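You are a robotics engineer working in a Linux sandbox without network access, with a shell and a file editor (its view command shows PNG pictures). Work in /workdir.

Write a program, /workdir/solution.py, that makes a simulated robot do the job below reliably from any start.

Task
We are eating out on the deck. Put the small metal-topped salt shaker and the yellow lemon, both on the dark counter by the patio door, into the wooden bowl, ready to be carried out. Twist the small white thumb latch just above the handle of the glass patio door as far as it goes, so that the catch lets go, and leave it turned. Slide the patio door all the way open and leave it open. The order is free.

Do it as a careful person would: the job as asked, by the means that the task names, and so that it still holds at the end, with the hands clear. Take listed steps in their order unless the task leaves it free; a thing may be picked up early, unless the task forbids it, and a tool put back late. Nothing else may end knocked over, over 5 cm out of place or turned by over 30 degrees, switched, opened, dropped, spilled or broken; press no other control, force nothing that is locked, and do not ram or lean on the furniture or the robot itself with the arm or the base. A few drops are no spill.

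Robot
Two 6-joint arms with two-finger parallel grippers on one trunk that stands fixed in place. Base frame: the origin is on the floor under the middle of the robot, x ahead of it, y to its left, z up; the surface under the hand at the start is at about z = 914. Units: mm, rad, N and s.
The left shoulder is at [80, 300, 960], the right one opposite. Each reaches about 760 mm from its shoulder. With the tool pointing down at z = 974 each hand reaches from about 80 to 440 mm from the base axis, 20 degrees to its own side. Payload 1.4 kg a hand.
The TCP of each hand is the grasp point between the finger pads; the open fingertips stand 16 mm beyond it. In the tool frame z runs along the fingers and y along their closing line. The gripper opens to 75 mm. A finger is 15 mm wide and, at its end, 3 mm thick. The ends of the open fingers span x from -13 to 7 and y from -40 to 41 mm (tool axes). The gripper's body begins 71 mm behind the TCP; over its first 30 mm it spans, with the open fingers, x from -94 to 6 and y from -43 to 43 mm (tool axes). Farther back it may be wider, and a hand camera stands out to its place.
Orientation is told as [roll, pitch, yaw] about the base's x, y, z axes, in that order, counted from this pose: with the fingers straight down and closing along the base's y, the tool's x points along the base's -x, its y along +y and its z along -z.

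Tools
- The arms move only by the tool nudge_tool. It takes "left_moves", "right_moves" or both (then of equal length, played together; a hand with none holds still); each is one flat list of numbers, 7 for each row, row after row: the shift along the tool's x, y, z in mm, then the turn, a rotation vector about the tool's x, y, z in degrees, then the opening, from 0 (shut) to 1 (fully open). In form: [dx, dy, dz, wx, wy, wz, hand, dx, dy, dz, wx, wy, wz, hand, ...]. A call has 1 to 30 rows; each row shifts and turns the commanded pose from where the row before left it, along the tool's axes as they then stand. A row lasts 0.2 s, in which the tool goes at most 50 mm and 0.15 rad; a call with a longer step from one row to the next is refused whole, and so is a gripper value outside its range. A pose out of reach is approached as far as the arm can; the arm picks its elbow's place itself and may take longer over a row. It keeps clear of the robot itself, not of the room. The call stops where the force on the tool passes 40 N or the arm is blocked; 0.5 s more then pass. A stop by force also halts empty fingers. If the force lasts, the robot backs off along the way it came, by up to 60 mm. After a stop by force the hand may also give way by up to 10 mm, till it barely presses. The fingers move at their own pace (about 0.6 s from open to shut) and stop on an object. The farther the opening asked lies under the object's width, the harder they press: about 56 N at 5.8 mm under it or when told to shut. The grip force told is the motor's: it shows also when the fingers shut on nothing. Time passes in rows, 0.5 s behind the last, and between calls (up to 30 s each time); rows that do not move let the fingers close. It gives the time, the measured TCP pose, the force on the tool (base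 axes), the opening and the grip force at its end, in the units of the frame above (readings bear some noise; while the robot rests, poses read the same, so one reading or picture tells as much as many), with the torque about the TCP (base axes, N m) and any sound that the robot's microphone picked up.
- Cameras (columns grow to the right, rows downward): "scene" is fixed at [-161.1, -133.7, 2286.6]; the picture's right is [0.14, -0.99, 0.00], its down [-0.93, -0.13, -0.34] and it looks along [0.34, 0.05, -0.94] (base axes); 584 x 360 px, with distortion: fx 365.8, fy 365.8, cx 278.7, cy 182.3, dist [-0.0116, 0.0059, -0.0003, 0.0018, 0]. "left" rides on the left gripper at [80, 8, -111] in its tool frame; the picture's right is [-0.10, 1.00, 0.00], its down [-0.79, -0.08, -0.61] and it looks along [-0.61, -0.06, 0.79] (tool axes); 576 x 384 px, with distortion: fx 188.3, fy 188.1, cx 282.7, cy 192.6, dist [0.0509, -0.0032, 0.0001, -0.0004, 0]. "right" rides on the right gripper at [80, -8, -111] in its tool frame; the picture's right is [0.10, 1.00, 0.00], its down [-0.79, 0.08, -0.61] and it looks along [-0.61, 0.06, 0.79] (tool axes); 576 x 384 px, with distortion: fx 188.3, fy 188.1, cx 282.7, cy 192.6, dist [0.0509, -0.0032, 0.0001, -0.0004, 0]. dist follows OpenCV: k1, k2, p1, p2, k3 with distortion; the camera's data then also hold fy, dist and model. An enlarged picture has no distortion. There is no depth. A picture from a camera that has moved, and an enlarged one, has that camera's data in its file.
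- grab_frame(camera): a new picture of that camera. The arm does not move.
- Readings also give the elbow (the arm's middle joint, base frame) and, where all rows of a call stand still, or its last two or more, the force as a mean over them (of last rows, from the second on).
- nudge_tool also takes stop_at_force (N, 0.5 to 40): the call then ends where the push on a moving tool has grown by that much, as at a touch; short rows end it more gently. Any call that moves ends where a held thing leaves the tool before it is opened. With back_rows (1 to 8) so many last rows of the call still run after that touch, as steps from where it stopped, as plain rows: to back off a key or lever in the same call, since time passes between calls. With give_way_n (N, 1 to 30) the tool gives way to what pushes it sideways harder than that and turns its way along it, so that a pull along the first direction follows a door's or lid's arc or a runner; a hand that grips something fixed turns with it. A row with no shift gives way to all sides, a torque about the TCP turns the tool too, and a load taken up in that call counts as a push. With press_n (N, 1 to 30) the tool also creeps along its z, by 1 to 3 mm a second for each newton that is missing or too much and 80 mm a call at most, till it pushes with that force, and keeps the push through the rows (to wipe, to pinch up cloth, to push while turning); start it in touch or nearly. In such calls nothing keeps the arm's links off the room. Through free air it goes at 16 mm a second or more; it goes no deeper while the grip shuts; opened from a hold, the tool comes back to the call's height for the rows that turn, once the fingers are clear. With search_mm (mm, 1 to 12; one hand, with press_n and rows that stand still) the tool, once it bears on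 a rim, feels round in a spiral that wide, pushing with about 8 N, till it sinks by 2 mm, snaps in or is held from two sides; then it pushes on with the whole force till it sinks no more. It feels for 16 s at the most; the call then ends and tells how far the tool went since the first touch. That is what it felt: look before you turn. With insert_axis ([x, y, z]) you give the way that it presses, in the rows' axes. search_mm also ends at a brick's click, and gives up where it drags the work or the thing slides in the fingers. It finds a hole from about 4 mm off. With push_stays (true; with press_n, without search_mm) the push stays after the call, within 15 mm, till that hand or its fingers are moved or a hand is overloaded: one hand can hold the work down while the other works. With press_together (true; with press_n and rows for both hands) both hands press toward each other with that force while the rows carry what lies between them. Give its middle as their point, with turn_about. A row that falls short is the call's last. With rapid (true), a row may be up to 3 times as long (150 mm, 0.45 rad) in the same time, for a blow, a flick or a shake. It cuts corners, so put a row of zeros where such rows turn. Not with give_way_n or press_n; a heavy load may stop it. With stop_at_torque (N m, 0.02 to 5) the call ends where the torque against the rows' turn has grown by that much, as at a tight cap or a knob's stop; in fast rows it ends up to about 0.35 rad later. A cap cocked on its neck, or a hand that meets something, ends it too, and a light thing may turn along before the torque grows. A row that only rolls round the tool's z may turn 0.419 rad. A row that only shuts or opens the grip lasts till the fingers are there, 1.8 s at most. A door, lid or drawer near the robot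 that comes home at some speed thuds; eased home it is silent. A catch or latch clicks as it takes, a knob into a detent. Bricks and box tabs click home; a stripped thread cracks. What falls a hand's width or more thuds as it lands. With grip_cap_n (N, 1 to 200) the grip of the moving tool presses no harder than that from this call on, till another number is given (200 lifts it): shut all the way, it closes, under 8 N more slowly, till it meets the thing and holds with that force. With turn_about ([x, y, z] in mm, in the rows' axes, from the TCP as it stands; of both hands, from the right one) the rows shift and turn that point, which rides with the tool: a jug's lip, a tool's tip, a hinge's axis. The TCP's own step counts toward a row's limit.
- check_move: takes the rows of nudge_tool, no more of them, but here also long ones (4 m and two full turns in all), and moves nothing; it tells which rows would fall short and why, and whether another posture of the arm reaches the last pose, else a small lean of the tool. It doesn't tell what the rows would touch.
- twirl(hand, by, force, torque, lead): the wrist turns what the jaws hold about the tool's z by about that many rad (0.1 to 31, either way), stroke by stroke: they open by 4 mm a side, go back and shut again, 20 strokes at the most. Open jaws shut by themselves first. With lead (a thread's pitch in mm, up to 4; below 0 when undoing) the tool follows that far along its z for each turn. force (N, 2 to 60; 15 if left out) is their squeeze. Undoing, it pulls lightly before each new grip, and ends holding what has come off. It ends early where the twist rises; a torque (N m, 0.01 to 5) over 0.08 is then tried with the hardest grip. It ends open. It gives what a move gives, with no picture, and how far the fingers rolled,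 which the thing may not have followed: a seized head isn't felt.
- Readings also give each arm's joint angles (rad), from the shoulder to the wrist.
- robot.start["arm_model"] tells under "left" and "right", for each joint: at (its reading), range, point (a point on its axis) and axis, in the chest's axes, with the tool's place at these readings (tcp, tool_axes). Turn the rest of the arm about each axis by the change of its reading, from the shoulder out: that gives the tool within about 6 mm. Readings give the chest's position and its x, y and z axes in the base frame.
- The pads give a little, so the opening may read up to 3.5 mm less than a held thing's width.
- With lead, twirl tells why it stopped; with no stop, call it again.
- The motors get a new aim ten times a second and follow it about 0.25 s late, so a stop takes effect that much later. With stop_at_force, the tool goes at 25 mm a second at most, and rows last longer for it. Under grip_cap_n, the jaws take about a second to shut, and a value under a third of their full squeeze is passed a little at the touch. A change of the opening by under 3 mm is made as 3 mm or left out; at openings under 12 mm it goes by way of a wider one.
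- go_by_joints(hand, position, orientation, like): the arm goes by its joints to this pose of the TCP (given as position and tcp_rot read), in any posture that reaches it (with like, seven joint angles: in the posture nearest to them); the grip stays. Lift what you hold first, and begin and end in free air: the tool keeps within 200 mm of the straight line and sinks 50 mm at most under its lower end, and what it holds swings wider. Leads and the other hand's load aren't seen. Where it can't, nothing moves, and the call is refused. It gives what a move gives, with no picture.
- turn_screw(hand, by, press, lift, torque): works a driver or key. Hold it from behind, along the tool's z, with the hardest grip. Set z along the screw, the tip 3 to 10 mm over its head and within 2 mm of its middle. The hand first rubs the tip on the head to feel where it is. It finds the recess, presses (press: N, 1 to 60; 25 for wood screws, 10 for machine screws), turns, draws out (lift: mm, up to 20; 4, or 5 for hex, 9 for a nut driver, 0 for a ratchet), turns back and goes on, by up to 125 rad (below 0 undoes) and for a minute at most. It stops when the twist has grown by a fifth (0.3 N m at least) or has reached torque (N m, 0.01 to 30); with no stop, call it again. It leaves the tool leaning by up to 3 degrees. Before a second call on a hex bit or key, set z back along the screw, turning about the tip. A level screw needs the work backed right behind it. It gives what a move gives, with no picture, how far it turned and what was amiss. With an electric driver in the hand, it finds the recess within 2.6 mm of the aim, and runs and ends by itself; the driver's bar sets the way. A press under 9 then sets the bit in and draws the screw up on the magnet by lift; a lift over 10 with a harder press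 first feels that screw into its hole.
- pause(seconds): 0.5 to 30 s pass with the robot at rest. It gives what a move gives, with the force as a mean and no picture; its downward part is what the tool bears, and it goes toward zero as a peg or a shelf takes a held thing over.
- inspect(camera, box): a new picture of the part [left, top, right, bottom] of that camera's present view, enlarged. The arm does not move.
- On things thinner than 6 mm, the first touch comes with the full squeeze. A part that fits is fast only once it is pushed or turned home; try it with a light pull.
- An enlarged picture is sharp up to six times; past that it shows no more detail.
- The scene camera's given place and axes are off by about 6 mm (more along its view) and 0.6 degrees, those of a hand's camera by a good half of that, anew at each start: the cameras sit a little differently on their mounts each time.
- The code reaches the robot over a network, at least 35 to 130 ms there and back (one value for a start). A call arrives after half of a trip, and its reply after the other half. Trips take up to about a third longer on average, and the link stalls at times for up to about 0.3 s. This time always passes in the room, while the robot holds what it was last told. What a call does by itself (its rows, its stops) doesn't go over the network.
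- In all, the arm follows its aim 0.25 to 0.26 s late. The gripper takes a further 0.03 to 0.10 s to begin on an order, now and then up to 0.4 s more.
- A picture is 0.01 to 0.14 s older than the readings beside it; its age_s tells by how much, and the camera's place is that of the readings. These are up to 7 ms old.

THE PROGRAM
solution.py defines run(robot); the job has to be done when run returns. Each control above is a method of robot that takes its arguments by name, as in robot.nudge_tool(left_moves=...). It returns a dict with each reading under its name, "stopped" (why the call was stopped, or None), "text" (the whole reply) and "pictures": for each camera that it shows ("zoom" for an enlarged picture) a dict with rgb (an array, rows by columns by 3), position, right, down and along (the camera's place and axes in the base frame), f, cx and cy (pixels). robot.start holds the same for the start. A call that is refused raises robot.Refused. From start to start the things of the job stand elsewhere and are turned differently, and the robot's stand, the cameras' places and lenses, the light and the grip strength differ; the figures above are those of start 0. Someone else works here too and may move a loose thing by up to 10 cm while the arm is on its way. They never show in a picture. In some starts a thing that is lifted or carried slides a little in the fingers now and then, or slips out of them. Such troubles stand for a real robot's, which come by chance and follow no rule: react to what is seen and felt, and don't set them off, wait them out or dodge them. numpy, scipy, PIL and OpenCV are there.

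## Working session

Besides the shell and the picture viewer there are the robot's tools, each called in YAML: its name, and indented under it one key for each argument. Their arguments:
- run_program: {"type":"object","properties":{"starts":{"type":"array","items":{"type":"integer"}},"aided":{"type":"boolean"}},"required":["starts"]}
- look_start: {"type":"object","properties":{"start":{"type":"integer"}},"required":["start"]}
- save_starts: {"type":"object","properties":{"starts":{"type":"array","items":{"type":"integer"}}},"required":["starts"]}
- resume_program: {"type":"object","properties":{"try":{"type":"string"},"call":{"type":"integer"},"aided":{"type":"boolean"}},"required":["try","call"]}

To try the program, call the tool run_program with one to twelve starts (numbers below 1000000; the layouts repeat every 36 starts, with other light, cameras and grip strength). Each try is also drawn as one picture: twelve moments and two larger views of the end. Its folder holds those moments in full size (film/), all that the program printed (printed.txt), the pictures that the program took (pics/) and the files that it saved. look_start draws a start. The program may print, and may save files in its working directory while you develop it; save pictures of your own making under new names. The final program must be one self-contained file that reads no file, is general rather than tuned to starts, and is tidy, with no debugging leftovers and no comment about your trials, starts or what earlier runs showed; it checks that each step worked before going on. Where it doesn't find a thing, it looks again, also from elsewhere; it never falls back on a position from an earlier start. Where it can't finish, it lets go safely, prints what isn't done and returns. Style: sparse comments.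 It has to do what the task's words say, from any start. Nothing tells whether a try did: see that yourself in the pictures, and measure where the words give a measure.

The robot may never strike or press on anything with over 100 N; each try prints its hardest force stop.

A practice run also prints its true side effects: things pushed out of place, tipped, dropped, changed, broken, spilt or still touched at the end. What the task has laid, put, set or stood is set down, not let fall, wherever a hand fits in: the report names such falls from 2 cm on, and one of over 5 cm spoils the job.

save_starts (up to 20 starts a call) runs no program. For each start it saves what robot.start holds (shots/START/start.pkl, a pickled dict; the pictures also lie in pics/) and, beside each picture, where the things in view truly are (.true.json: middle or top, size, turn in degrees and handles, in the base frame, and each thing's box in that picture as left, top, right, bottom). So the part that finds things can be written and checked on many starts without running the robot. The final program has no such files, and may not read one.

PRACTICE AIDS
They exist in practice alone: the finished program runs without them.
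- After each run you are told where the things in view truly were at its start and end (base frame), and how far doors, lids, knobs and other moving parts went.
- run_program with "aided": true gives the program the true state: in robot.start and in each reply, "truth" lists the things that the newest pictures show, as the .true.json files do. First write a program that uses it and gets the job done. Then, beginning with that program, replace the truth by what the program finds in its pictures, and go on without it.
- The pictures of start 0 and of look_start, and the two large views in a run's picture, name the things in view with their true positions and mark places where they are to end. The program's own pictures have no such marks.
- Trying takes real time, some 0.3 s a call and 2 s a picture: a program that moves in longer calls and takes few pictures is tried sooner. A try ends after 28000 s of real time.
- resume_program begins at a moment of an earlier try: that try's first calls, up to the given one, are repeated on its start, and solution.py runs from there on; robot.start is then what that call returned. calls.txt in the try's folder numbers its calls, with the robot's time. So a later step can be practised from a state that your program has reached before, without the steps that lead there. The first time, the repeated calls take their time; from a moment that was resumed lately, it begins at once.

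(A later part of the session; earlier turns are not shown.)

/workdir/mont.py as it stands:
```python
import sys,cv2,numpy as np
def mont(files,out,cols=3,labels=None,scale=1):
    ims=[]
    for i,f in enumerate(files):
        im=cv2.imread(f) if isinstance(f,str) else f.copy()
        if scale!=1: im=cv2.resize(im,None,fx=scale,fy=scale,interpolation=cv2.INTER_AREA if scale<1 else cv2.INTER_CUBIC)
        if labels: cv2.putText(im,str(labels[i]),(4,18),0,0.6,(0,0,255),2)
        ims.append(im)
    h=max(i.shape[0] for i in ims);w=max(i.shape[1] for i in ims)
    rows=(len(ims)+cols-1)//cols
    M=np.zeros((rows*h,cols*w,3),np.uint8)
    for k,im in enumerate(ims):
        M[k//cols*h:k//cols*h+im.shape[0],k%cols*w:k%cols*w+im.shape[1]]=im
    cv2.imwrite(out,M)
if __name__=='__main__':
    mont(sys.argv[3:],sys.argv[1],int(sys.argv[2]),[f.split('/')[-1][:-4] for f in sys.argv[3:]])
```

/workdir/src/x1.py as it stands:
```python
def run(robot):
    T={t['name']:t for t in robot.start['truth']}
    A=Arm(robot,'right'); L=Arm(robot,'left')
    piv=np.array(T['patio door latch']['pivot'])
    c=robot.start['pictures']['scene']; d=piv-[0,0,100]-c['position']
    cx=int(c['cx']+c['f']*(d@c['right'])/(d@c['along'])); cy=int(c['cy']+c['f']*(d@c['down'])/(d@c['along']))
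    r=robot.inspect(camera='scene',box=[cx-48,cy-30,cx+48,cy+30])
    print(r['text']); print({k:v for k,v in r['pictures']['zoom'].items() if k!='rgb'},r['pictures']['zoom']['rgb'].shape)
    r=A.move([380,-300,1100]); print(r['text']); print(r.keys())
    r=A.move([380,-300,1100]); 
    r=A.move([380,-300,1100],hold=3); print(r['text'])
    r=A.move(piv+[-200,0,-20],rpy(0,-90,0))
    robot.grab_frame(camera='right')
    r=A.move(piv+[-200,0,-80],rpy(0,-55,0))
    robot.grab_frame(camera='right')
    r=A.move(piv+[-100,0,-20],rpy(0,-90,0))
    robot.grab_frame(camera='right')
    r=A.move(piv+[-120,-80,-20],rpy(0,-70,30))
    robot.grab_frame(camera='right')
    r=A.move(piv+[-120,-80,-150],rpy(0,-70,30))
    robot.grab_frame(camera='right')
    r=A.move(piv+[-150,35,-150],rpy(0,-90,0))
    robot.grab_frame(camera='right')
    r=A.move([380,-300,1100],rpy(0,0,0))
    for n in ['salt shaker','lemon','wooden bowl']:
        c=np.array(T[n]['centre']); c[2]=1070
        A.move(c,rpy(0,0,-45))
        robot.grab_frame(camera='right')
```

View /workdir/v/a.png

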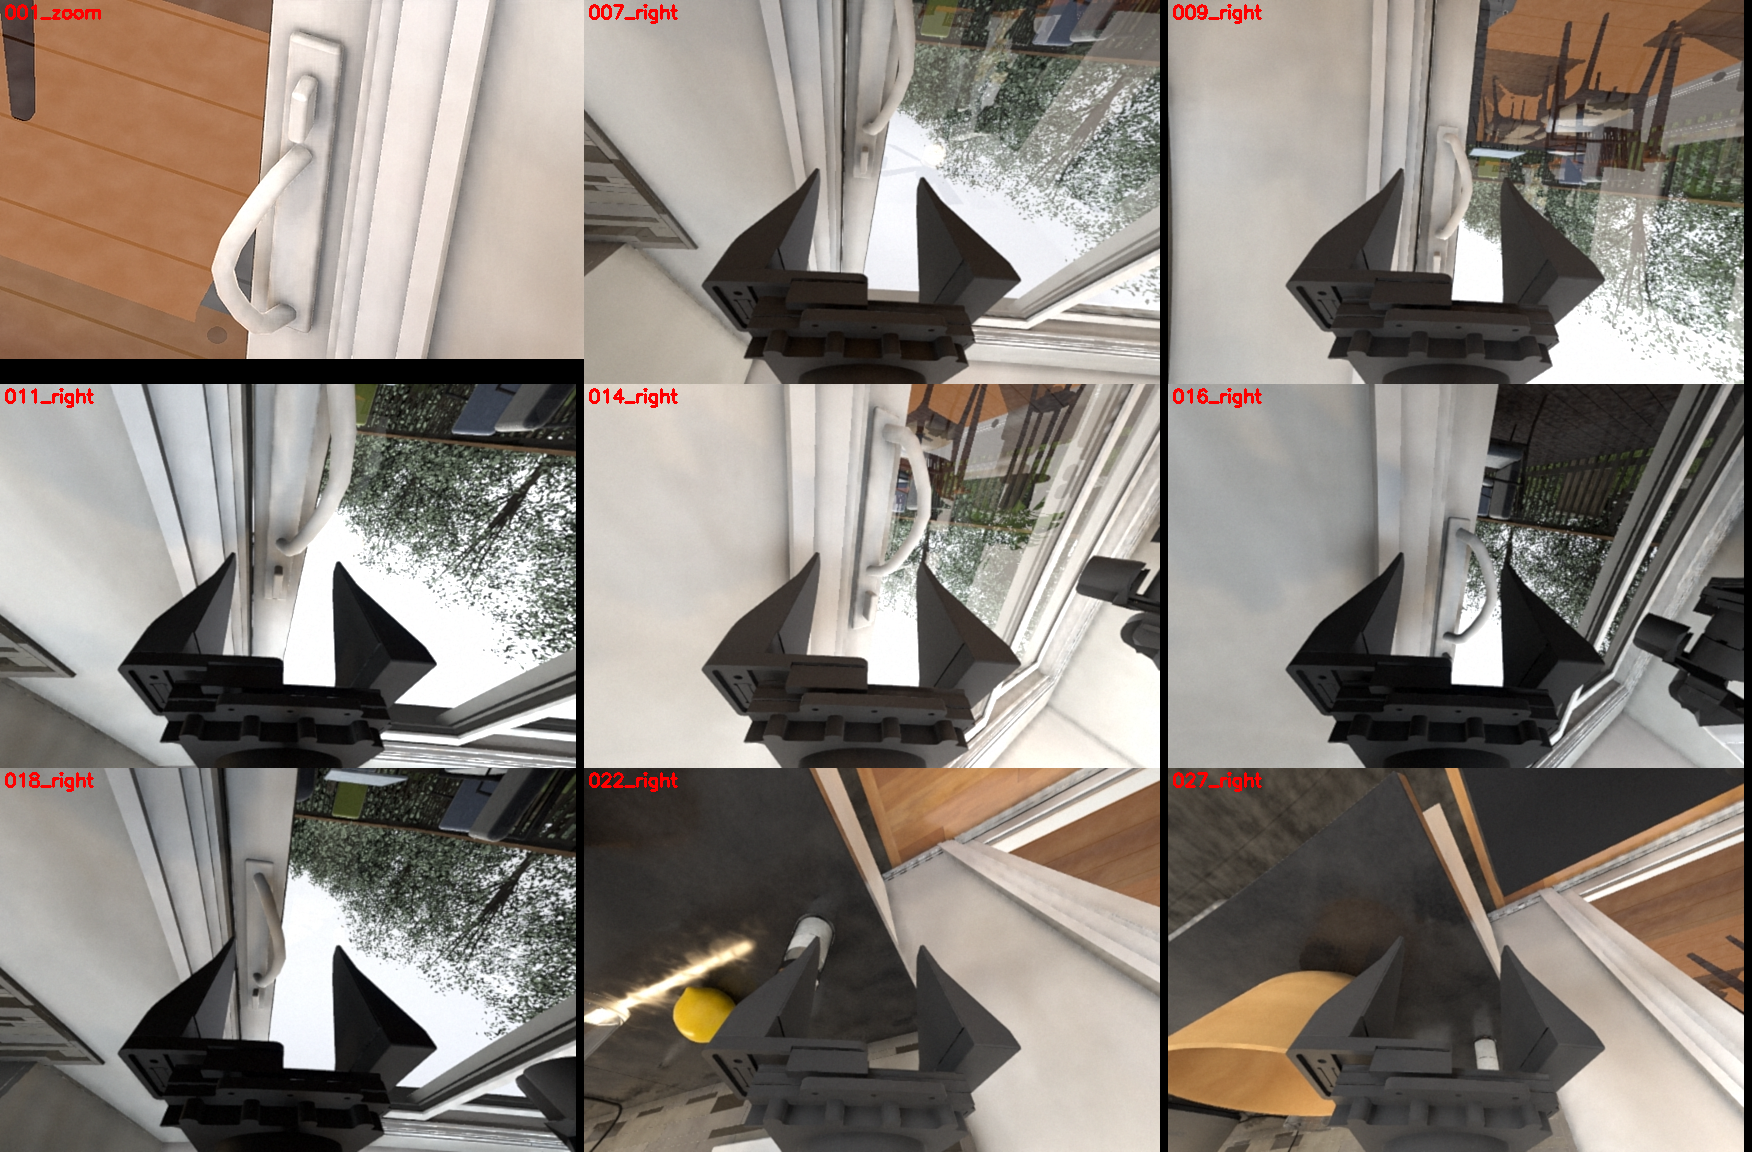

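```bash
cd /workdir
cat > kin.py <<'E'
import numpy as np, pickle
from scipy.spatial.transform import Rotation as Rot
R_DOWN = np.diag([-1.0, 1.0, -1.0])
def rotvec(v): return Rot.from_rotvec(v).as_matrix()
def logrot(R): return Rot.from_matrix(R).as_rotvec()
def poe(m,q):
    R=np.eye(3);t=np.zeros(3);pts=[];ax=[]
    for i in range(7):
        a=np.array(m['axis'][i]);p=np.array(m['point'][i])
        pts.append(R@p+t);ax.append(R@a)
        Ri=rotvec(a*(q[i]-m['at'][i]))
        t=R@(p-Ri@p)+t;R=R@Ri
    return R@np.array(m['tcp'])+t+[0,0,960],R@np.array(m['tool_axes']).T,np.array(pts),np.array(ax)
if __name__=='__main__':
    np.set_printoptions(suppress=True,precision=3,linewidth=150)
    for s in (0,4,17):
        d=pickle.load(open(f'shots/{s}/start.pkl','rb'))
        for side in ('left','right'):
            m=d['arm_model'][side]
            p,R,pts,ax=poe(m,[0,0,0,np.pi/2,0,np.pi/2,0])
            print(s,side,p,R.T.round(3).tolist());
            if s==0: print(np.c_[pts,ax])
    m=pickle.load(open(f'shots/4/start.pkl','rb'))['arm_model']['right']
    for q,p in [([0.684,0.084,0,2.325,-0.84,2.251,0.005],[478,-93.8,1037.7]),([0.595,0.171,0,1.908,0.183,2.053,0.363],[474.9,-95.2,976.4]),([-1.065,-0.182,0,1.969,1.333,1.569,-0.475],[135,-476.4,984.4]),([0.674,0.665,0,2.182,-1.272,2.241,0.002],[527.5,-59.2,905.7])]:
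        print(poe(m,q)[0]-p)
E
python3 kin.py
```

```text
0 left [ 565.348  299.954 1239.899] [[-0.0, -0.0, -1.0], [-0.0, 1.0, -0.0], [1.0, 0.0, -0.0]]
[[ 60.    300.    -40.9     0.      0.     -1.   ]
 [ 80.    300.017   0.      0.      1.      0.   ]
 [ 80.    300.017   0.      0.      0.      0.   ]
 [ 79.996 299.924 263.992   0.      1.     -0.   ]
 [325.048 299.935 324.002   0.      1.     -0.   ]
 [399.048 299.968 363.501   0.     -0.      1.   ]
 [434.348 300.011 324.001  -1.     -0.      0.   ]]
0 right [ 565.272 -300.032 1240.068] [[0.0, 0.0, -1.0], [-0.0, 1.0, 0.0], [1.0, 0.0, 0.0]]
[[  60.    -300.     -40.9      0.       0.       1.   ]
 [  80.014 -300.004    0.       0.       1.       0.   ]
 [  80.014 -300.004    0.       0.       0.       0.   ]
 [  80.02  -300.021  264.031    0.       1.      -0.   ]
 [ 324.944 -299.994  324.003    0.       1.       0.   ]
 [ 398.926 -300.019  363.518    0.      -0.      -1.   ]
 [ 434.246 -300.03   324.015    1.       0.       0.   ]]
4 left [ 565.233  299.941 1240.04 ] [[0.0, -0.0, -1.0], [0.0, 1.0, -0.0], [1.0, -0.0, 0.0]]
4 right [ 565.356 -299.95  1240.084] [[0.0, -0.0, -1.0], [-0.0, 1.0, -0.0], [1.0, 0.0, 0.0]]
17 left [ 565.278  300.026 1240.063] [[-0.0, 0.0, -1.0], [-0.0, 1.0, 0.0], [1.0, 0.0, -0.0]]
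17 right [ 565.268 -300.01  1239.98 ] [[-0.0, 0.0, -1.0], [0.0, 1.0, 0.0], [1.0, -0.0, -0.0]]
[ 0.035 -0.111 -0.194]
[-0.016 -0.404 -0.454]
[0.018 0.185 0.095]
[-0.087  0.444  0.249]
```

```bash
cd /workdir; cat > data.py <<'E'
import json,os,pickle,numpy as np,cv2
np.set_printoptions(suppress=True,precision=2,linewidth=170)
def starts(): return sorted(int(x) for x in os.listdir('shots') if os.path.exists(f'shots/{x}/start.pkl'))
def load(s):
    d=pickle.load(open(f'shots/{s}/start.pkl','rb')); T={}
    for c in ('left','right','scene'):
        for x in json.load(open(f'shots/{s}/pics/000_{c}.true.json'))['things']: T[x['name']]=x
    return d,T
def room(T):
    D=T['patio door']; ay=np.array(D['axis']); ay/=np.linalg.norm(ay); ax=np.array([ay[1],-ay[0],0])
    R=np.c_[ax,ay,[0,0,1]]; o=np.array(D['handles'][0])-R@[-49,35,990]
    return R,o
def proj(c,P):
    d=np.asarray(P,float)-c['position']; z=d@c['along']; x=d@c['right']/z; y=d@c['down']/z
    if 'dist' in c:
        k1,k2,p1,p2,k3=c['dist']; r2=x*x+y*y; s=1+k1*r2+k2*r2*r2
        x,y=x*s+2*p1*x*y+p2*(r2+2*x*x), y*s+p1*(r2+2*y*y)+2*p2*x*y
    return np.stack([c['cx']+c['f']*x,c['cy']+c.get('fy',c['f'])*y],-1)
def loadpic(path):
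    c=json.load(open(path[:-4]+'.json'))
    for k in ('position','right','down','along'): c[k]=np.array(c[k])
    c['rgb']=cv2.imread(path)[:,:,::-1].copy(); return c
def rect(c,P):
    uv=proj(c,P).astype(np.float32); h,w=c['rgb'].shape[:2]
    ok=(uv[...,0]>=0)&(uv[...,0]<w-1)&(uv[...,1]>=0)&(uv[...,1]<h-1)&((P-c['position'])@c['along']>0)
    return cv2.remap(c['rgb'],uv[...,0],uv[...,1],cv2.INTER_LINEAR),ok
def ticks(im,us,vs,step):
    im=im.copy()
    for i,u in enumerate(us):
        if abs(u/step-round(u/step))<1e-6: cv2.line(im,(i,0),(i,8),(255,0,0),1); cv2.putText(im,str(int(u)),(i-14,20),0,0.35,(255,0,0),1)
    for i,u in enumerate(vs):
        if abs(u/step-round(u/step))<1e-6: cv2.line(im,(0,i),(8,i),(255,0,0),1); cv2.putText(im,str(int(u)),(10,i+4),0,0.35,(255,0,0),1)
    return im
E
cat > avg.py <<'E'
from data import *
from mont import mont
outs=[]
def avg(P):
    st=[]
    for s in starts():
        d,T=load(s); R,o=room(T)
        im,ok=rect(d['pictures']['scene'],P@R.T+o); im=im.astype(np.float32); im[~ok]=np.nan; st.append(im)
    return np.nan_to_num(np.nanmedian(np.array(st),0)).astype(np.uint8)
ys=np.arange(400,-1400,-2.5); xs=np.arange(300,-900,-2.5)
Y,X=np.meshgrid(ys,xs); outs.append(ticks(avg(np.stack([X,Y,0*X+914],-1)),ys,xs,100))
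ys=np.arange(1200,-600,-2.5)
Y,X=np.meshgrid(ys,xs); outs.append(ticks(avg(np.stack([X,Y,0*X],-1)),ys,xs,100))
zs=np.arange(1600,-100,-2.5); ys=np.arange(1000,-800,-2.5)
Y,Z=np.meshgrid(ys,zs); outs.append(ticks(avg(np.stack([0*Y+5,Y,Z],-1)),ys,zs,100))
ys=np.arange(400,-1400,-2.5)
Y,X=np.meshgrid(ys,xs); outs.append(ticks(avg(np.stack([X,Y,0*X+1370],-1)),ys,xs,100))
mont([o[:,:,::-1] for o in outs],'v/a.png',2)
E
python3 avg.py 2>&1 | tail -3
```

```text
/workdir/avg.py:9: RuntimeWarning: All-NaN slice encountered
  return np.nan_to_num(np.nanmedian(np.array(st),0)).astype(np.uint8)
```

View /workdir/v/a.png

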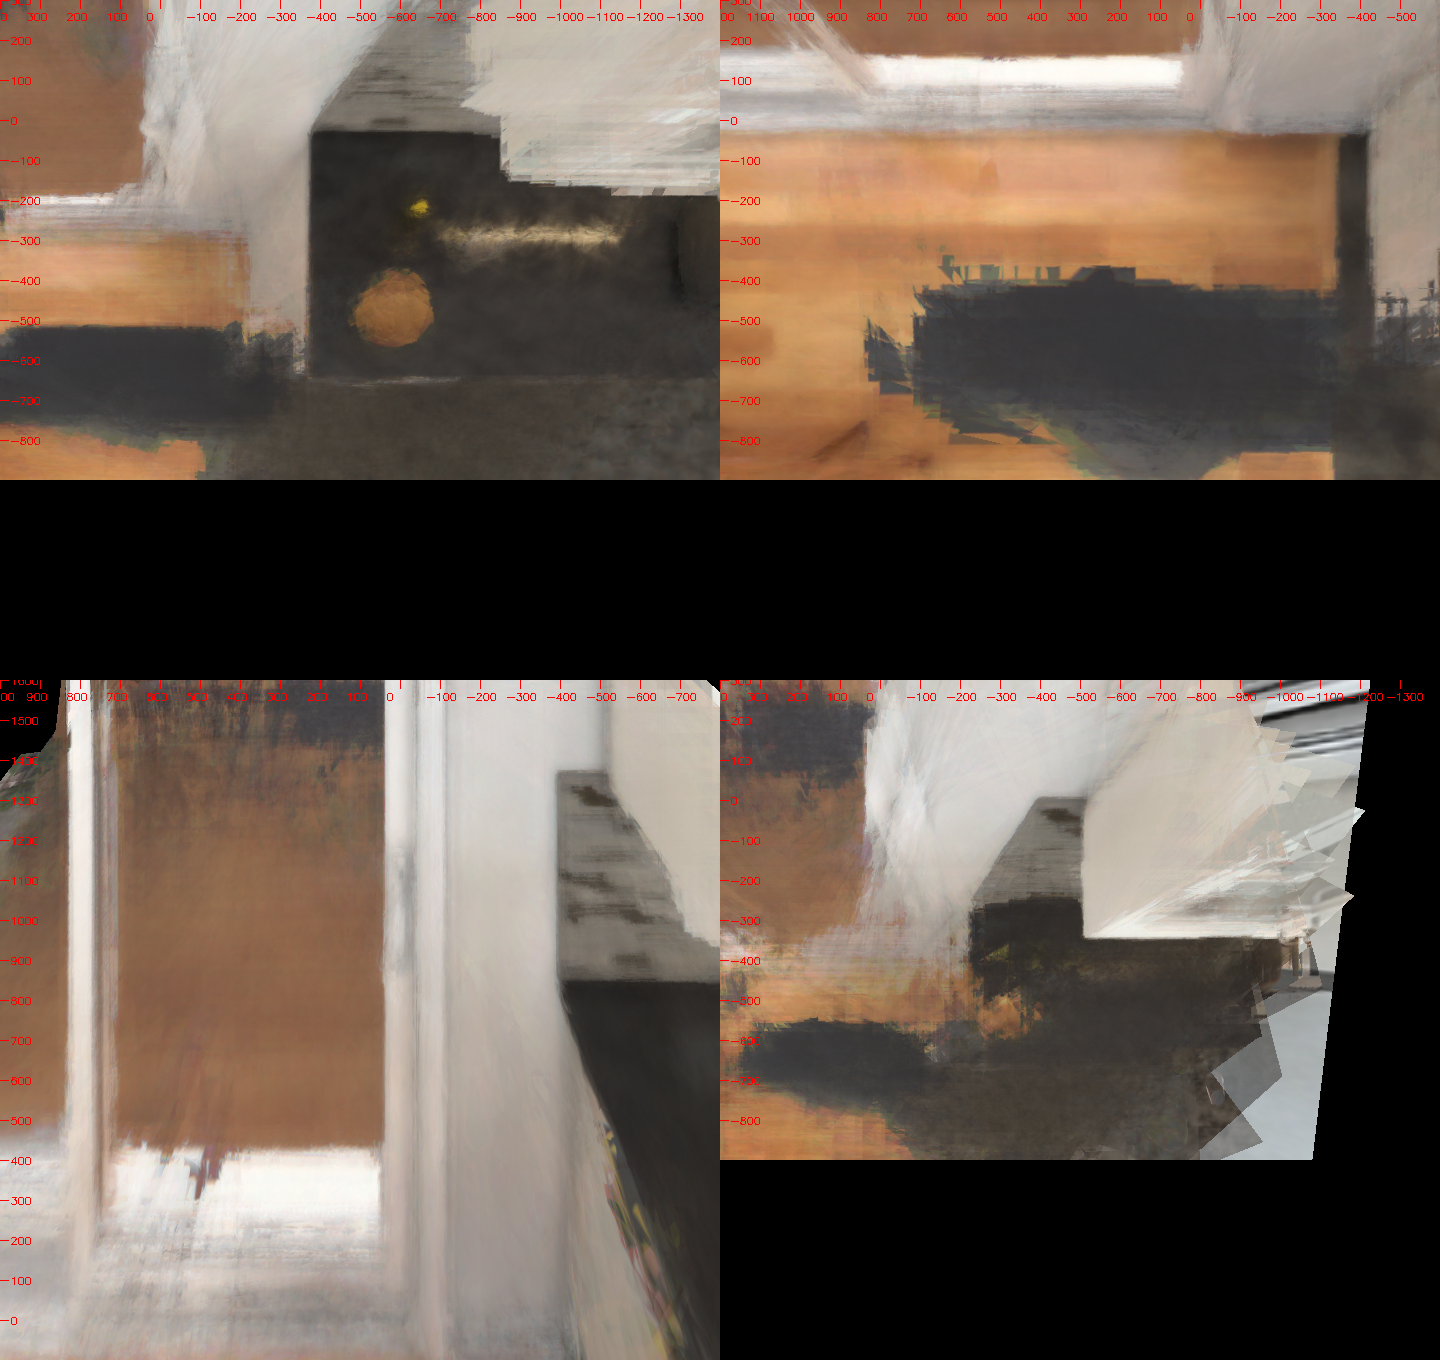

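```bash
cd /workdir
cat > src/x_base.py <<'E'
import json, pickle
import numpy as np
import cv2
from scipy.spatial.transform import Rotation as Rot
np.set_printoptions(suppress=True,precision=2,linewidth=200)
R_DOWN = np.diag([-1.0, 1.0, -1.0])
def rotvec(v): return Rot.from_rotvec(v).as_matrix()
def logrot(R): return Rot.from_matrix(R).as_rotvec()
def tool(az,tilt,roll=0):
    return Rot.from_euler('ZY',[az,-tilt],degrees=True).as_matrix()@R_DOWN@rotvec([0,0,np.radians(roll)])
UPPER,FORE,BEND,LINK5,HAND,CRANK,HIP=264.0,252.24,0.24018,74.0,166.3,44.0,20.0
LO=np.array([-2.58,-1.535,0.035,-1.535,-1.535,-2.059]); HI=np.array([2.58,2.059,3.054,1.535,1.535,2.059])
class Arm:
    def __init__(s, robot, side):
        s.robot=robot; s.side=side; s.sign=1 if side=='right' else -1
        s.base=np.array([60,-300*s.sign,960.])
        s.read(robot.start); s.grip=1
    def read(s,r):
        s.r=r
        s.p=np.array(r[s.side+'_position'],float)
        s.R=Rot.from_euler('xyz',r[s.side+'_tcp_rot']).as_matrix()@R_DOWN
        q=np.array(r[s.side+'_joint angles']); s.f=np.array(r[s.side+'_ft_force']); s.opening=r[s.side+'_opening']
        s.q=np.array([s.sign*q[0],q[1],q[3],q[4],-s.sign*(q[5]-np.pi/2),s.sign*q[6]]); s.tq=np.array(r[s.side+'_torque'])
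    def ik(s,p,R):
        x,z=R[...,0],R[...,2]
        w=p-HAND*z-CRANK*x-s.base
        az=np.arctan2(w[...,1],w[...,0]); c,n=np.cos(az),np.sin(az)
        yaw=np.arcsin(np.clip(-n*z[...,0]+c*z[...,1],-1,1))
        pitch=np.arctan2(-z[...,2],c*z[...,0]+n*z[...,1])
        r=np.hypot(w[...,0],w[...,1])-HIP-LINK5*np.cos(pitch); h=w[...,2]+LINK5*np.sin(pitch)
        d=np.hypot(r,h)
        with np.errstate(invalid='ignore'):
            q2=np.arctan2(r,h)-np.arccos((UPPER**2+d*d-FORE**2)/(2*UPPER*d))
            q4=np.pi/2+BEND+np.pi/2-np.arccos((UPPER**2+FORE**2-d*d)/(2*UPPER*FORE))-np.pi/2
        under=np.stack([-np.sin(pitch)*c,-np.sin(pitch)*n,-np.cos(pitch)],-1)
        roll=np.arctan2(-(R[...,1]*under).sum(-1),(x*under).sum(-1))
        return np.stack([az,q2,q4,pitch-q2-q4+np.pi/2,yaw,roll],-1)
    def fk(s,q):
        pitch=q[1]+q[2]+q[3]-np.pi/2; fore=q[1]+q[2]-np.pi/2-BEND
        r=HIP+UPPER*np.sin(q[1])+FORE*np.cos(fore)+LINK5*np.cos(pitch); h=UPPER*np.cos(q[1])-FORE*np.sin(fore)-LINK5*np.sin(pitch)
        R=Rot.from_euler('ZYZ',[q[0],pitch,q[4]]).as_matrix()@np.array([[0,0,1],[0,1,0],[-1,0,0.]])@rotvec([0,0,q[5]])
        return s.base+[r*np.cos(q[0]),r*np.sin(q[0]),h]+R@[CRANK,0,HAND],R
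    def play(s,poses,grip=None,hold=0,tag='',**kw):
        if grip is not None: s.grip=grip
        rows=[]
        for (p0,R0),(p1,R1) in zip(poses,poses[1:]):
            rows.append([*(R0.T@(p1-p0)),*np.degrees(logrot(R0.T@R1)),s.grip])
        rows+=[[0]*6+[s.grip]]*hold
        for k in range(0,len(rows),30):
            r=s.robot.nudge_tool(**{s.side+'_moves':[float(x) for row in rows[k:k+30] for x in row]},**kw)
            s.read(r)
            if r['stopped']: break
        p,R=poses[-1]
        extra=[l for l in r['text'].split('\n') if not l.startswith(('left_','right_','t:','chest')) and 'allow a turn' not in l]
        print(tag,s.side[0],r['t'],'p',s.p,'err',(s.p-p).round(1),np.degrees(logrot(s.R@R.T)).round(1),'f',s.f,'tq',s.tq,'op',s.opening,r[s.side+'_finger_force'],*extra)
        return r
    def go(s,p,R,**kw):
        q=s.ik(np.array(p,float),R)
        if not np.all((q>LO)&(q<HI)): print('UNREACHABLE',p,q); return
        n=2
        while True:
            poses=[s.fk(s.q+(q-s.q)*k/n) for k in range(n+1)]
            if all(np.linalg.norm(a[0]-b[0])<40 and np.linalg.norm(logrot(a[1].T@b[1]))<0.13 for a,b in zip(poses,poses[1:])): break
            n+=1
        return s.play(poses,**kw)
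    def line(s,p,R=None,step=30,turn=0.1,**kw):
        p=np.array(p,float); R=s.R if R is None else R; w=logrot(s.R.T@R)
        n=max(1,int(np.ceil(max(np.linalg.norm(p-s.p)/step,np.linalg.norm(w)/turn))))
        return s.play([(s.p+(p-s.p)*k/n,s.R@rotvec(w*k/n)) for k in range(n+1)],**kw)
def proj(c,P):
    d=np.asarray(P,float)-c['position']; z=d@c['along']; x=d@c['right']/z; y=d@c['down']/z
    if 'dist' in c:
        k1,k2,p1,p2,k3=c['dist']; r2=x*x+y*y; s=1+k1*r2+k2*r2*r2
        x,y=x*s+2*p1*x*y+p2*(r2+2*x*x), y*s+p1*(r2+2*y*y)+2*p2*x*y
    return np.stack([c['cx']+c['f']*x,c['cy']+c.get('fy',c['f'])*y],-1)
def zoom(robot,name,c,P,w):
    u,v=proj(c,P); H,W=c['rgb'].shape[:2]; h=w*H/W
    u=np.clip(u,w/2,W-w/2); v=np.clip(v,h/2,H-h/2)
    return robot.inspect(camera=name,box=[int(u-w/2),int(v-h/2),int(u+w/2),int(v+h/2)])['pictures']['zoom']
def roomof(T):
    D=T['patio door']; ay=np.array(D['axis']); ay/=np.linalg.norm(ay); ax=np.array([ay[1],-ay[0],0])
    R=np.c_[ax,ay,[0,0,1]]; o=np.array(T['patio door latch']['pivot'])*[1,1,0]
    return R,o
E
cat > t_ik.py <<'E'
exec(open('src/x_base.py').read())
class Rb: pass
rb=Rb(); rb.start=pickle.load(open('shots/0/start.pkl','rb'))
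from kin import poe
rng=np.random.default_rng(0)
for side in ('left','right'):
    A=Arm(rb,side); print(A.q,A.ik(A.p,A.R))
    for k in range(3):
        q=np.array([0,0.5,0,1.5,0,1.57,0])+rng.uniform(-.7,.7,7)*[1,1,0,1,1,1,1]
        p,R,_,_=poe(rb.start['arm_model'][side],q)
        qc=np.array([A.sign*q[0],q[1],q[3],q[4],-A.sign*(q[5]-np.pi/2),A.sign*q[6]])
        p2,R2=A.fk(qc); print(p2-p,np.abs(R2-R).max(),A.ik(p,R)-qc)
A=Arm(rb,'right')
for roll in (0,90):
    print('min tilt, roll',roll); rs=range(250,761,40); print('     ',*[f'{r:3d}' for r in rs])
    for z in range(1200,920,-30):
        row=[]
        for r in rs:
            best=' --'
            for t in range(-30,95,2):
                q=A.ik(A.base+[r,0,z-960],tool(0,t,roll))
                if np.all((q>LO+0.05)&(q<HI-0.05)) and q[2]>BEND+0.3: best=f'{t:3d}';break
            row.append(best)
        print(f'{z:5d}',*row)
E
python3 t_ik.py
```

```text
[-0.    0.47  1.63  1.05 -0.    0.  ] [-0.    0.47  0.06  2.62 -0.    0.  ]
[-0.05  0.06  0.06] 0.00011442833693758869 [-0.    0.   -1.57  1.57  0.    0.  ]
[ 0.02 -0.02  0.15] 0.00011752685940452645 [ 0.    0.   -1.57  1.57  0.    0.  ]
[-0.09  0.01  0.12] 0.0001139546550916748 [ 0.    0.   -1.57  1.57  0.   -0.  ]
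[-1.02  0.03  1.78  1.33 -0.01 -1.02] [-1.03  0.03  0.21  2.9  -0.01 -1.02]
[ 0.04  0.06 -0.09] 0.0003000634251420775 [-0.   -0.   -1.57  1.57  0.    0.  ]
[ 0.01  0.05 -0.09] 0.00021955928545922682 [-0.   -0.   -1.57  1.57  0.    0.  ]
[-0.02  0.03 -0.09] 0.00017621510909136828 [-0.   -0.   -1.57  1.57  0.    0.  ]
min tilt, roll 0
      250 290 330 370 410 450 490 530 570 610 650 690 730
 1200  --  --  --  94  94  --  --  --  --  --  --  --  --
 1170  --  --  94  90  88  94  --  --  --  --  --  --  --
 1140  --  --  90  86  84  88  --  --  --  --  --  --  --
 1110  --  92  86  82  80  82  90  --  --  --  --  --  --
 1080  --  88  82  78  76  76  84  94  --  --  --  --  --
 1050  --  84  78  74  72  70  78  88  --  --  --  --  --
 1020  92  80  74  70  68  68  74  84  --  --  --  --  --
  990  90  74  68  66  64  64  70  80  --  --  --  --  --
  960  84  68  62  60  60  60  66  76  --  --  --  --  --
  930  74  62  58  56  54  56  62  74  --  --  --  --  --
min tilt, roll 90
      250 290 330 370 410 450 490 530 570 610 650 690 730
 1200  --  --  92  88  86  92  --  --  --  --  --  --  --
 1170  --  92  88  84  82  84  94  --  --  --  --  --  --
 1140  --  90  84  82  78  78  86  --  --  --  --  --  --
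 1110  92  86  80  78  74  74  80  94  --  --  --  --  --
 1080  90  82  78  74  72  70  74  86  --  --  --  --  --
 1050  88  78  72  70  68  66  70  80  --  --  --  --  --
 1020  84  74  68  64  62  62  64  76  --  --  --  --  --
  990  80  68  64  60  58  58  60  72  --  --  --  --  --
  960  74  64  58  56  54  54  56  68  --  --  --  --  --
  930  66  56  52  50  50  50  54  64  --  --  --  --  --
```

```bash
cd /workdir; sed -i 's|q4=np.pi/2+BEND+np.pi/2-np.arccos((UPPER\*\*2+FORE\*\*2-d\*d)/(2\*UPPER\*FORE))-np.pi/2|q4=np.pi+BEND-np.arccos((UPPER**2+FORE**2-d*d)/(2*UPPER*FORE))|' src/x_base.py; python3 t_ik.py
```

```text
[-0.    0.47  1.63  1.05 -0.    0.  ] [-0.    0.47  1.63  1.05 -0.    0.  ]
[-0.05  0.06  0.06] 0.00011442833693758869 [-0.  0.  0. -0.  0.  0.]
[ 0.02 -0.02  0.15] 0.00011752685940452645 [ 0.  0.  0. -0.  0.  0.]
[-0.09  0.01  0.12] 0.0001139546550916748 [ 0.  0.  0. -0.  0. -0.]
[-1.02  0.03  1.78  1.33 -0.01 -1.02] [-1.03  0.03  1.78  1.33 -0.01 -1.02]
[ 0.04  0.06 -0.09] 0.0003000634251420775 [-0. -0.  0.  0.  0.  0.]
[ 0.01  0.05 -0.09] 0.00021955928545922682 [-0. -0.  0.  0.  0.  0.]
[-0.02  0.03 -0.09] 0.00017621510909136828 [-0. -0. -0.  0.  0.  0.]
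min tilt, roll 0
      250 290 330 370 410 450 490 530 570 610 650 690 730
 1200  42  40  40  42  46  50  56  62  68  74  82  92  --
 1170  36  34  34  36  38  44  50  56  62  70  78  88  --
 1140  30  28  28  30  34  38  44  52  58  64  72  82  --
 1110  22  22  22  24  28  32  40  46  54  60  68  78  90
 1080  16  16  16  20  22  26  34  42  48  56  64  74  86
 1050   8   8  10  14  18  22  30  36  44  52  60  70  82
 1020   0   2   4   8  12  18  24  32  40  48  58  66  78
  990  -8  -4  -2   2   8  12  20  28  36  46  54  64  74
  960 -14 -10  -6  -2   2   8  16  26  34  42  50  60  72
  930 -22 -18 -12  -6  -2   4  12  22  30  40  48  58  70
min tilt, roll 90
      250 290 330 370 410 450 490 530 570 610 650 690 730
 1200  40  36  36  36  38  40  46  52  58  66  74  84  --
 1170  34  32  30  30  32  34  40  46  52  60  68  78  94
 1140  28  26  24  26  28  30  34  42  48  56  64  74  88
 1110  22  20  20  20  22  24  30  36  44  50  58  68  82
 1080  14  14  14  14  18  20  24  32  38  46  54  64  78
 1050   8   8   8  10  12  16  20  26  34  42  50  60  72
 1020   0   0   2   4   8  10  16  22  30  38  48  58  70
  990  -6  -6  -4   0   2   6  12  18  26  36  44  54  66
  960 -14 -12 -10  -6  -2   2   8  14  24  32  42  52  64
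  930 -22 -18 -14 -10  -6  -2   4  12  20  30  38  48  62
```

```bash
cd /workdir
cat > src/x2.py <<'E'
def run(robot):
    T={t['name']:t for t in robot.start['truth']}
    A=Arm(robot,'right'); L=Arm(robot,'left'); S=robot.start['pictures']['scene']
    Rr,o=roomof(T); piv=o+[0,0,1140]
    zoom(robot,'scene',S,T['wooden bowl']['centre'],97)
    zoom(robot,'scene',S,T['salt shaker']['centre'],97)
    zoom(robot,'scene',S,piv-[0,0,110],97)
    A.go([450,-300,1100],tool(0,60,0))
    A.go([480,-300,1100],tool(0,90,90)); zoom(robot,'scene',S,A.p-[80,0,0],110)
    A.go([480,-300,1100],tool(0,90,-90)); zoom(robot,'scene',S,A.p-[80,0,0],110)
    A.go([480,-300,1100],tool(0,90,0)); zoom(robot,'scene',S,A.p-[80,0,0],110)
    for d,az,t in [([-100,0,-20],0,90),([-60,0,-20],0,90),([-120,-80,-20],25,70),([-130,0,-60],0,55),([-120,70,-20],-10,70),([-100,-100,-150],35,70),([-130,35,-150],0,70)]:
        A.go(piv+d,tool(az,t))
        c=robot.grab_frame(camera='right')['pictures']['right']
        zoom(robot,'right',c,piv-[0,0,60],288)
    A.go([450,-300,1100],tool(0,60,0))
    for n in ['salt shaker','lemon','wooden bowl']:
        c=np.array(T[n]['centre']); d=c-A.base; az=np.arctan2(d[1],d[0]); r=np.hypot(*d[:2])
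        r=min(r-30,440)
        A.go(A.base+[r*np.cos(az),r*np.sin(az),120],tool(np.degrees(az),30))
        robot.grab_frame(camera='right')
E
cat src/x_base.py src/x2.py > solution.py
```

```text
(no output)
```

run_program:
  starts: [4]
  aided: true

```text
start 4: the program ran to its end; ended at 36 s after 38 calls; force stops 0; side effects: patio door was not taken as far as it goes; picture: runs/007_start4/film.png
truly, at the start (base frame, mm): salt shaker middle [383.0, -540.0, 958.0], turned -157.0 degrees; wooden bowl middle [166.0, -670.0, 970.0], turned 48.0 degrees; lemon middle [413.0, -734.0, 942.0], turned -18.0 degrees; patio door latch middle [671.0, -102.0, 1132.0], turned to -0.0 degrees (shut 0.0, open 50.0); patio door middle [698.0, 297.0, 993.0], slid to 0.0 (shut 0.0, open 740.0)
truly, at the end (base frame, mm): salt shaker middle [383.0, -540.0, 958.0], turned -157.0 degrees; wooden bowl middle [166.0, -670.0, 970.0], turned 48.0 degrees; lemon middle [413.0, -734.0, 942.0], turned -18.0 degrees; patio door latch middle [671.0, -102.0, 1132.0], turned to -0.0 degrees (shut 0.0, open 50.0); patio door middle [698.0, 297.0, 993.0], slid to 0.0 (shut 0.0, open 740.0); tumbler middle [350.0, -891.0, 960.0], turned -90.0 degrees; top counter drawer middle [253.0, -827.0, 802.0], slid to 0.0 (shut 0.0, open 400.0)
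truly, parts that move: patio door latch turns from 0 (shut) to 50 (open) degrees: -0 at the start, -0 to -0 on the way, -0 at the end; patio door slides from 0 (shut) to 740 (open) mm: 0 at the start, 0 to 0 on the way, 0 at the end; top counter drawer slides from 0 (shut) to 400 (open) mm: 0 at the start, 0 to 0 on the way, 0 at the end; fan wall switch turns from -6 (shut) to 6 (open) degrees: 6 at the start, 6 to 6 on the way, 6 at the end; counter light switch turns from -6 (shut) to 6 (open) degrees: 6 at the start, 6 to 6 on the way, 6 at the end
 r 2.7 p [ 451.  -300.6 1098.5] err [ 1.  -0.6 -1.5] [-0.3  0.6 -0. ] f [ 2.9 -0.8  2.5] tq [ 0.05  0.08 -0.01] op 74.9 0.0
 r 6.1 p [ 479.9 -298.9 1102.3] err [-0.1  1.1  2.3] [-0.2 -0.5 -0.2] f [1.3 0.4 2.5] tq [-0.05  0.13 -0.04] op 74.9 0.1
 r 11.9 p [ 479.8 -301.7 1099.3] err [-0.2 -1.7 -0.7] [ 0.6 -0.1  0.5] f [1.8 0.9 0.1] tq [ 0.08  0.   -0.02] op 74.9 0.0
 r 15.0 p [ 479.3 -299.5 1093.7] err [-0.7  0.5 -6.3] [-0.9  0.8 -0.6] f [ 1.8  0.6 -3.3] tq [-0.07 -0.14 -0.07] op 74.9 0.0
 r 17.1 p [ 564.7  -95.7 1129.5] err [-5.3 -1.7  9.5] [ 1.  -1.   0.5] f [-5.4 -3.2 -2.8] tq [ 0.07 -0.02  0.05] op 74.9 0.0
 r 18.4 p [ 610.3  -91.1 1120.6] err [0.3 2.9 0.6] [ 0.2 -0.1 -0.2] f [-7.7 -2.9 -2.8] tq [ 0.11 -0.09 -0.07] op 74.9 0.1
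 r 20.3 p [ 555.7 -173.1 1112.2] err [ 5.7  0.9 -7.8] [-0.6  0.7 -0.1] f [3.8 0.9 0.3] tq [ 0.02 -0.08 -0.11] op 74.9 0.2
 r 22.1 p [ 536.8  -96.8 1088.4] err [-3.2 -2.8  8.4] [ 0.3 -0.6  0.5] f [-7.6 -5.5 -6.2] tq [ 0.   -0.12  0.1 ] op 74.9 0.1
 r 23.6 p [ 548.6  -23.6 1118.6] err [-1.4  0.4 -1.4] [-0.7  0.7  0.3] f [-8.1 -8.2 -5.8] tq [0.01 0.02 0.01] op 74.9 0.1
 r 26.0 p [ 574.1 -191.2  983.5] err [ 4.1  2.8 -6.5] [ 0.5  0.3 -0.9] f [3.6 0.6 1.3] tq [ 0.    0.14 -0.09] op 74.9 0.1
 r 27.9 p [536.6 -62.  995.7] err [-3.4 -3.   5.7] [ 0.1 -1.   0.7] f [-1.2 -2.4  0.5] tq [-0.05  0.03  0.12] op 74.9 0.0
 r 30.3 p [ 452.1 -298.7 1100.1] err [2.1 1.3 0.1] [-0.3 -0.1 -0.8] f [ 2.2  0.3 -0.4] tq [ 0.04 -0.11 -0.12] op 74.9 0.1
 r 32.3 p [ 356.2 -521.9 1078.9] err [-2.7  0.2 -1.1] [-0.2  0.1 -0. ] f [-4.9  4.4 -7.2] tq [-0.09 -0.06 -0.05] op 74.9 0.0
 r 33.9 p [ 338.7 -641.2 1083.9] err [1.1 0.1 3.9] [-0.3  0.2  0.4] f [-4.8  7.  -6.8] tq [-0.08 -0.06 -0.09] op 74.9 0.0
 r 35.6 p [ 157.2 -642.6 1074.9] err [-0.5 -1.4 -5.1] [ 1.   0.5 -0.4] f [ 2.1 -6.2  4.3] tq [ 0.09  0.07 -0.11] op 74.9 0.0
```

```bash
cd /workdir/runs/007_start4/pics; ls *.png | tr '\n' ' '; Z=($(ls *zoom.png)); R=($(ls *right.png)); python3 ../../../mont.py /workdir/v/a.png 3 ${Z[@]:0:6} ${R[@]: -3}; python3 ../../../mont.py /workdir/v/b.png 3 ${Z[@]:6:7} ${R[2]} ${R[3]}
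```

```text
000_left.png 000_right.png 000_scene.png 001_zoom.png 002_zoom.png 003_zoom.png 007_zoom.png 010_zoom.png 012_zoom.png 015_right.png 016_zoom.png 018_right.png 019_zoom.png 021_right.png 022_zoom.png 024_right.png 026_zoom.png 028_right.png 029_zoom.png 031_right.png 032_zoom.png 035_right.png 036_zoom.png 039_right.png 042_right.png 044_right.png 
```

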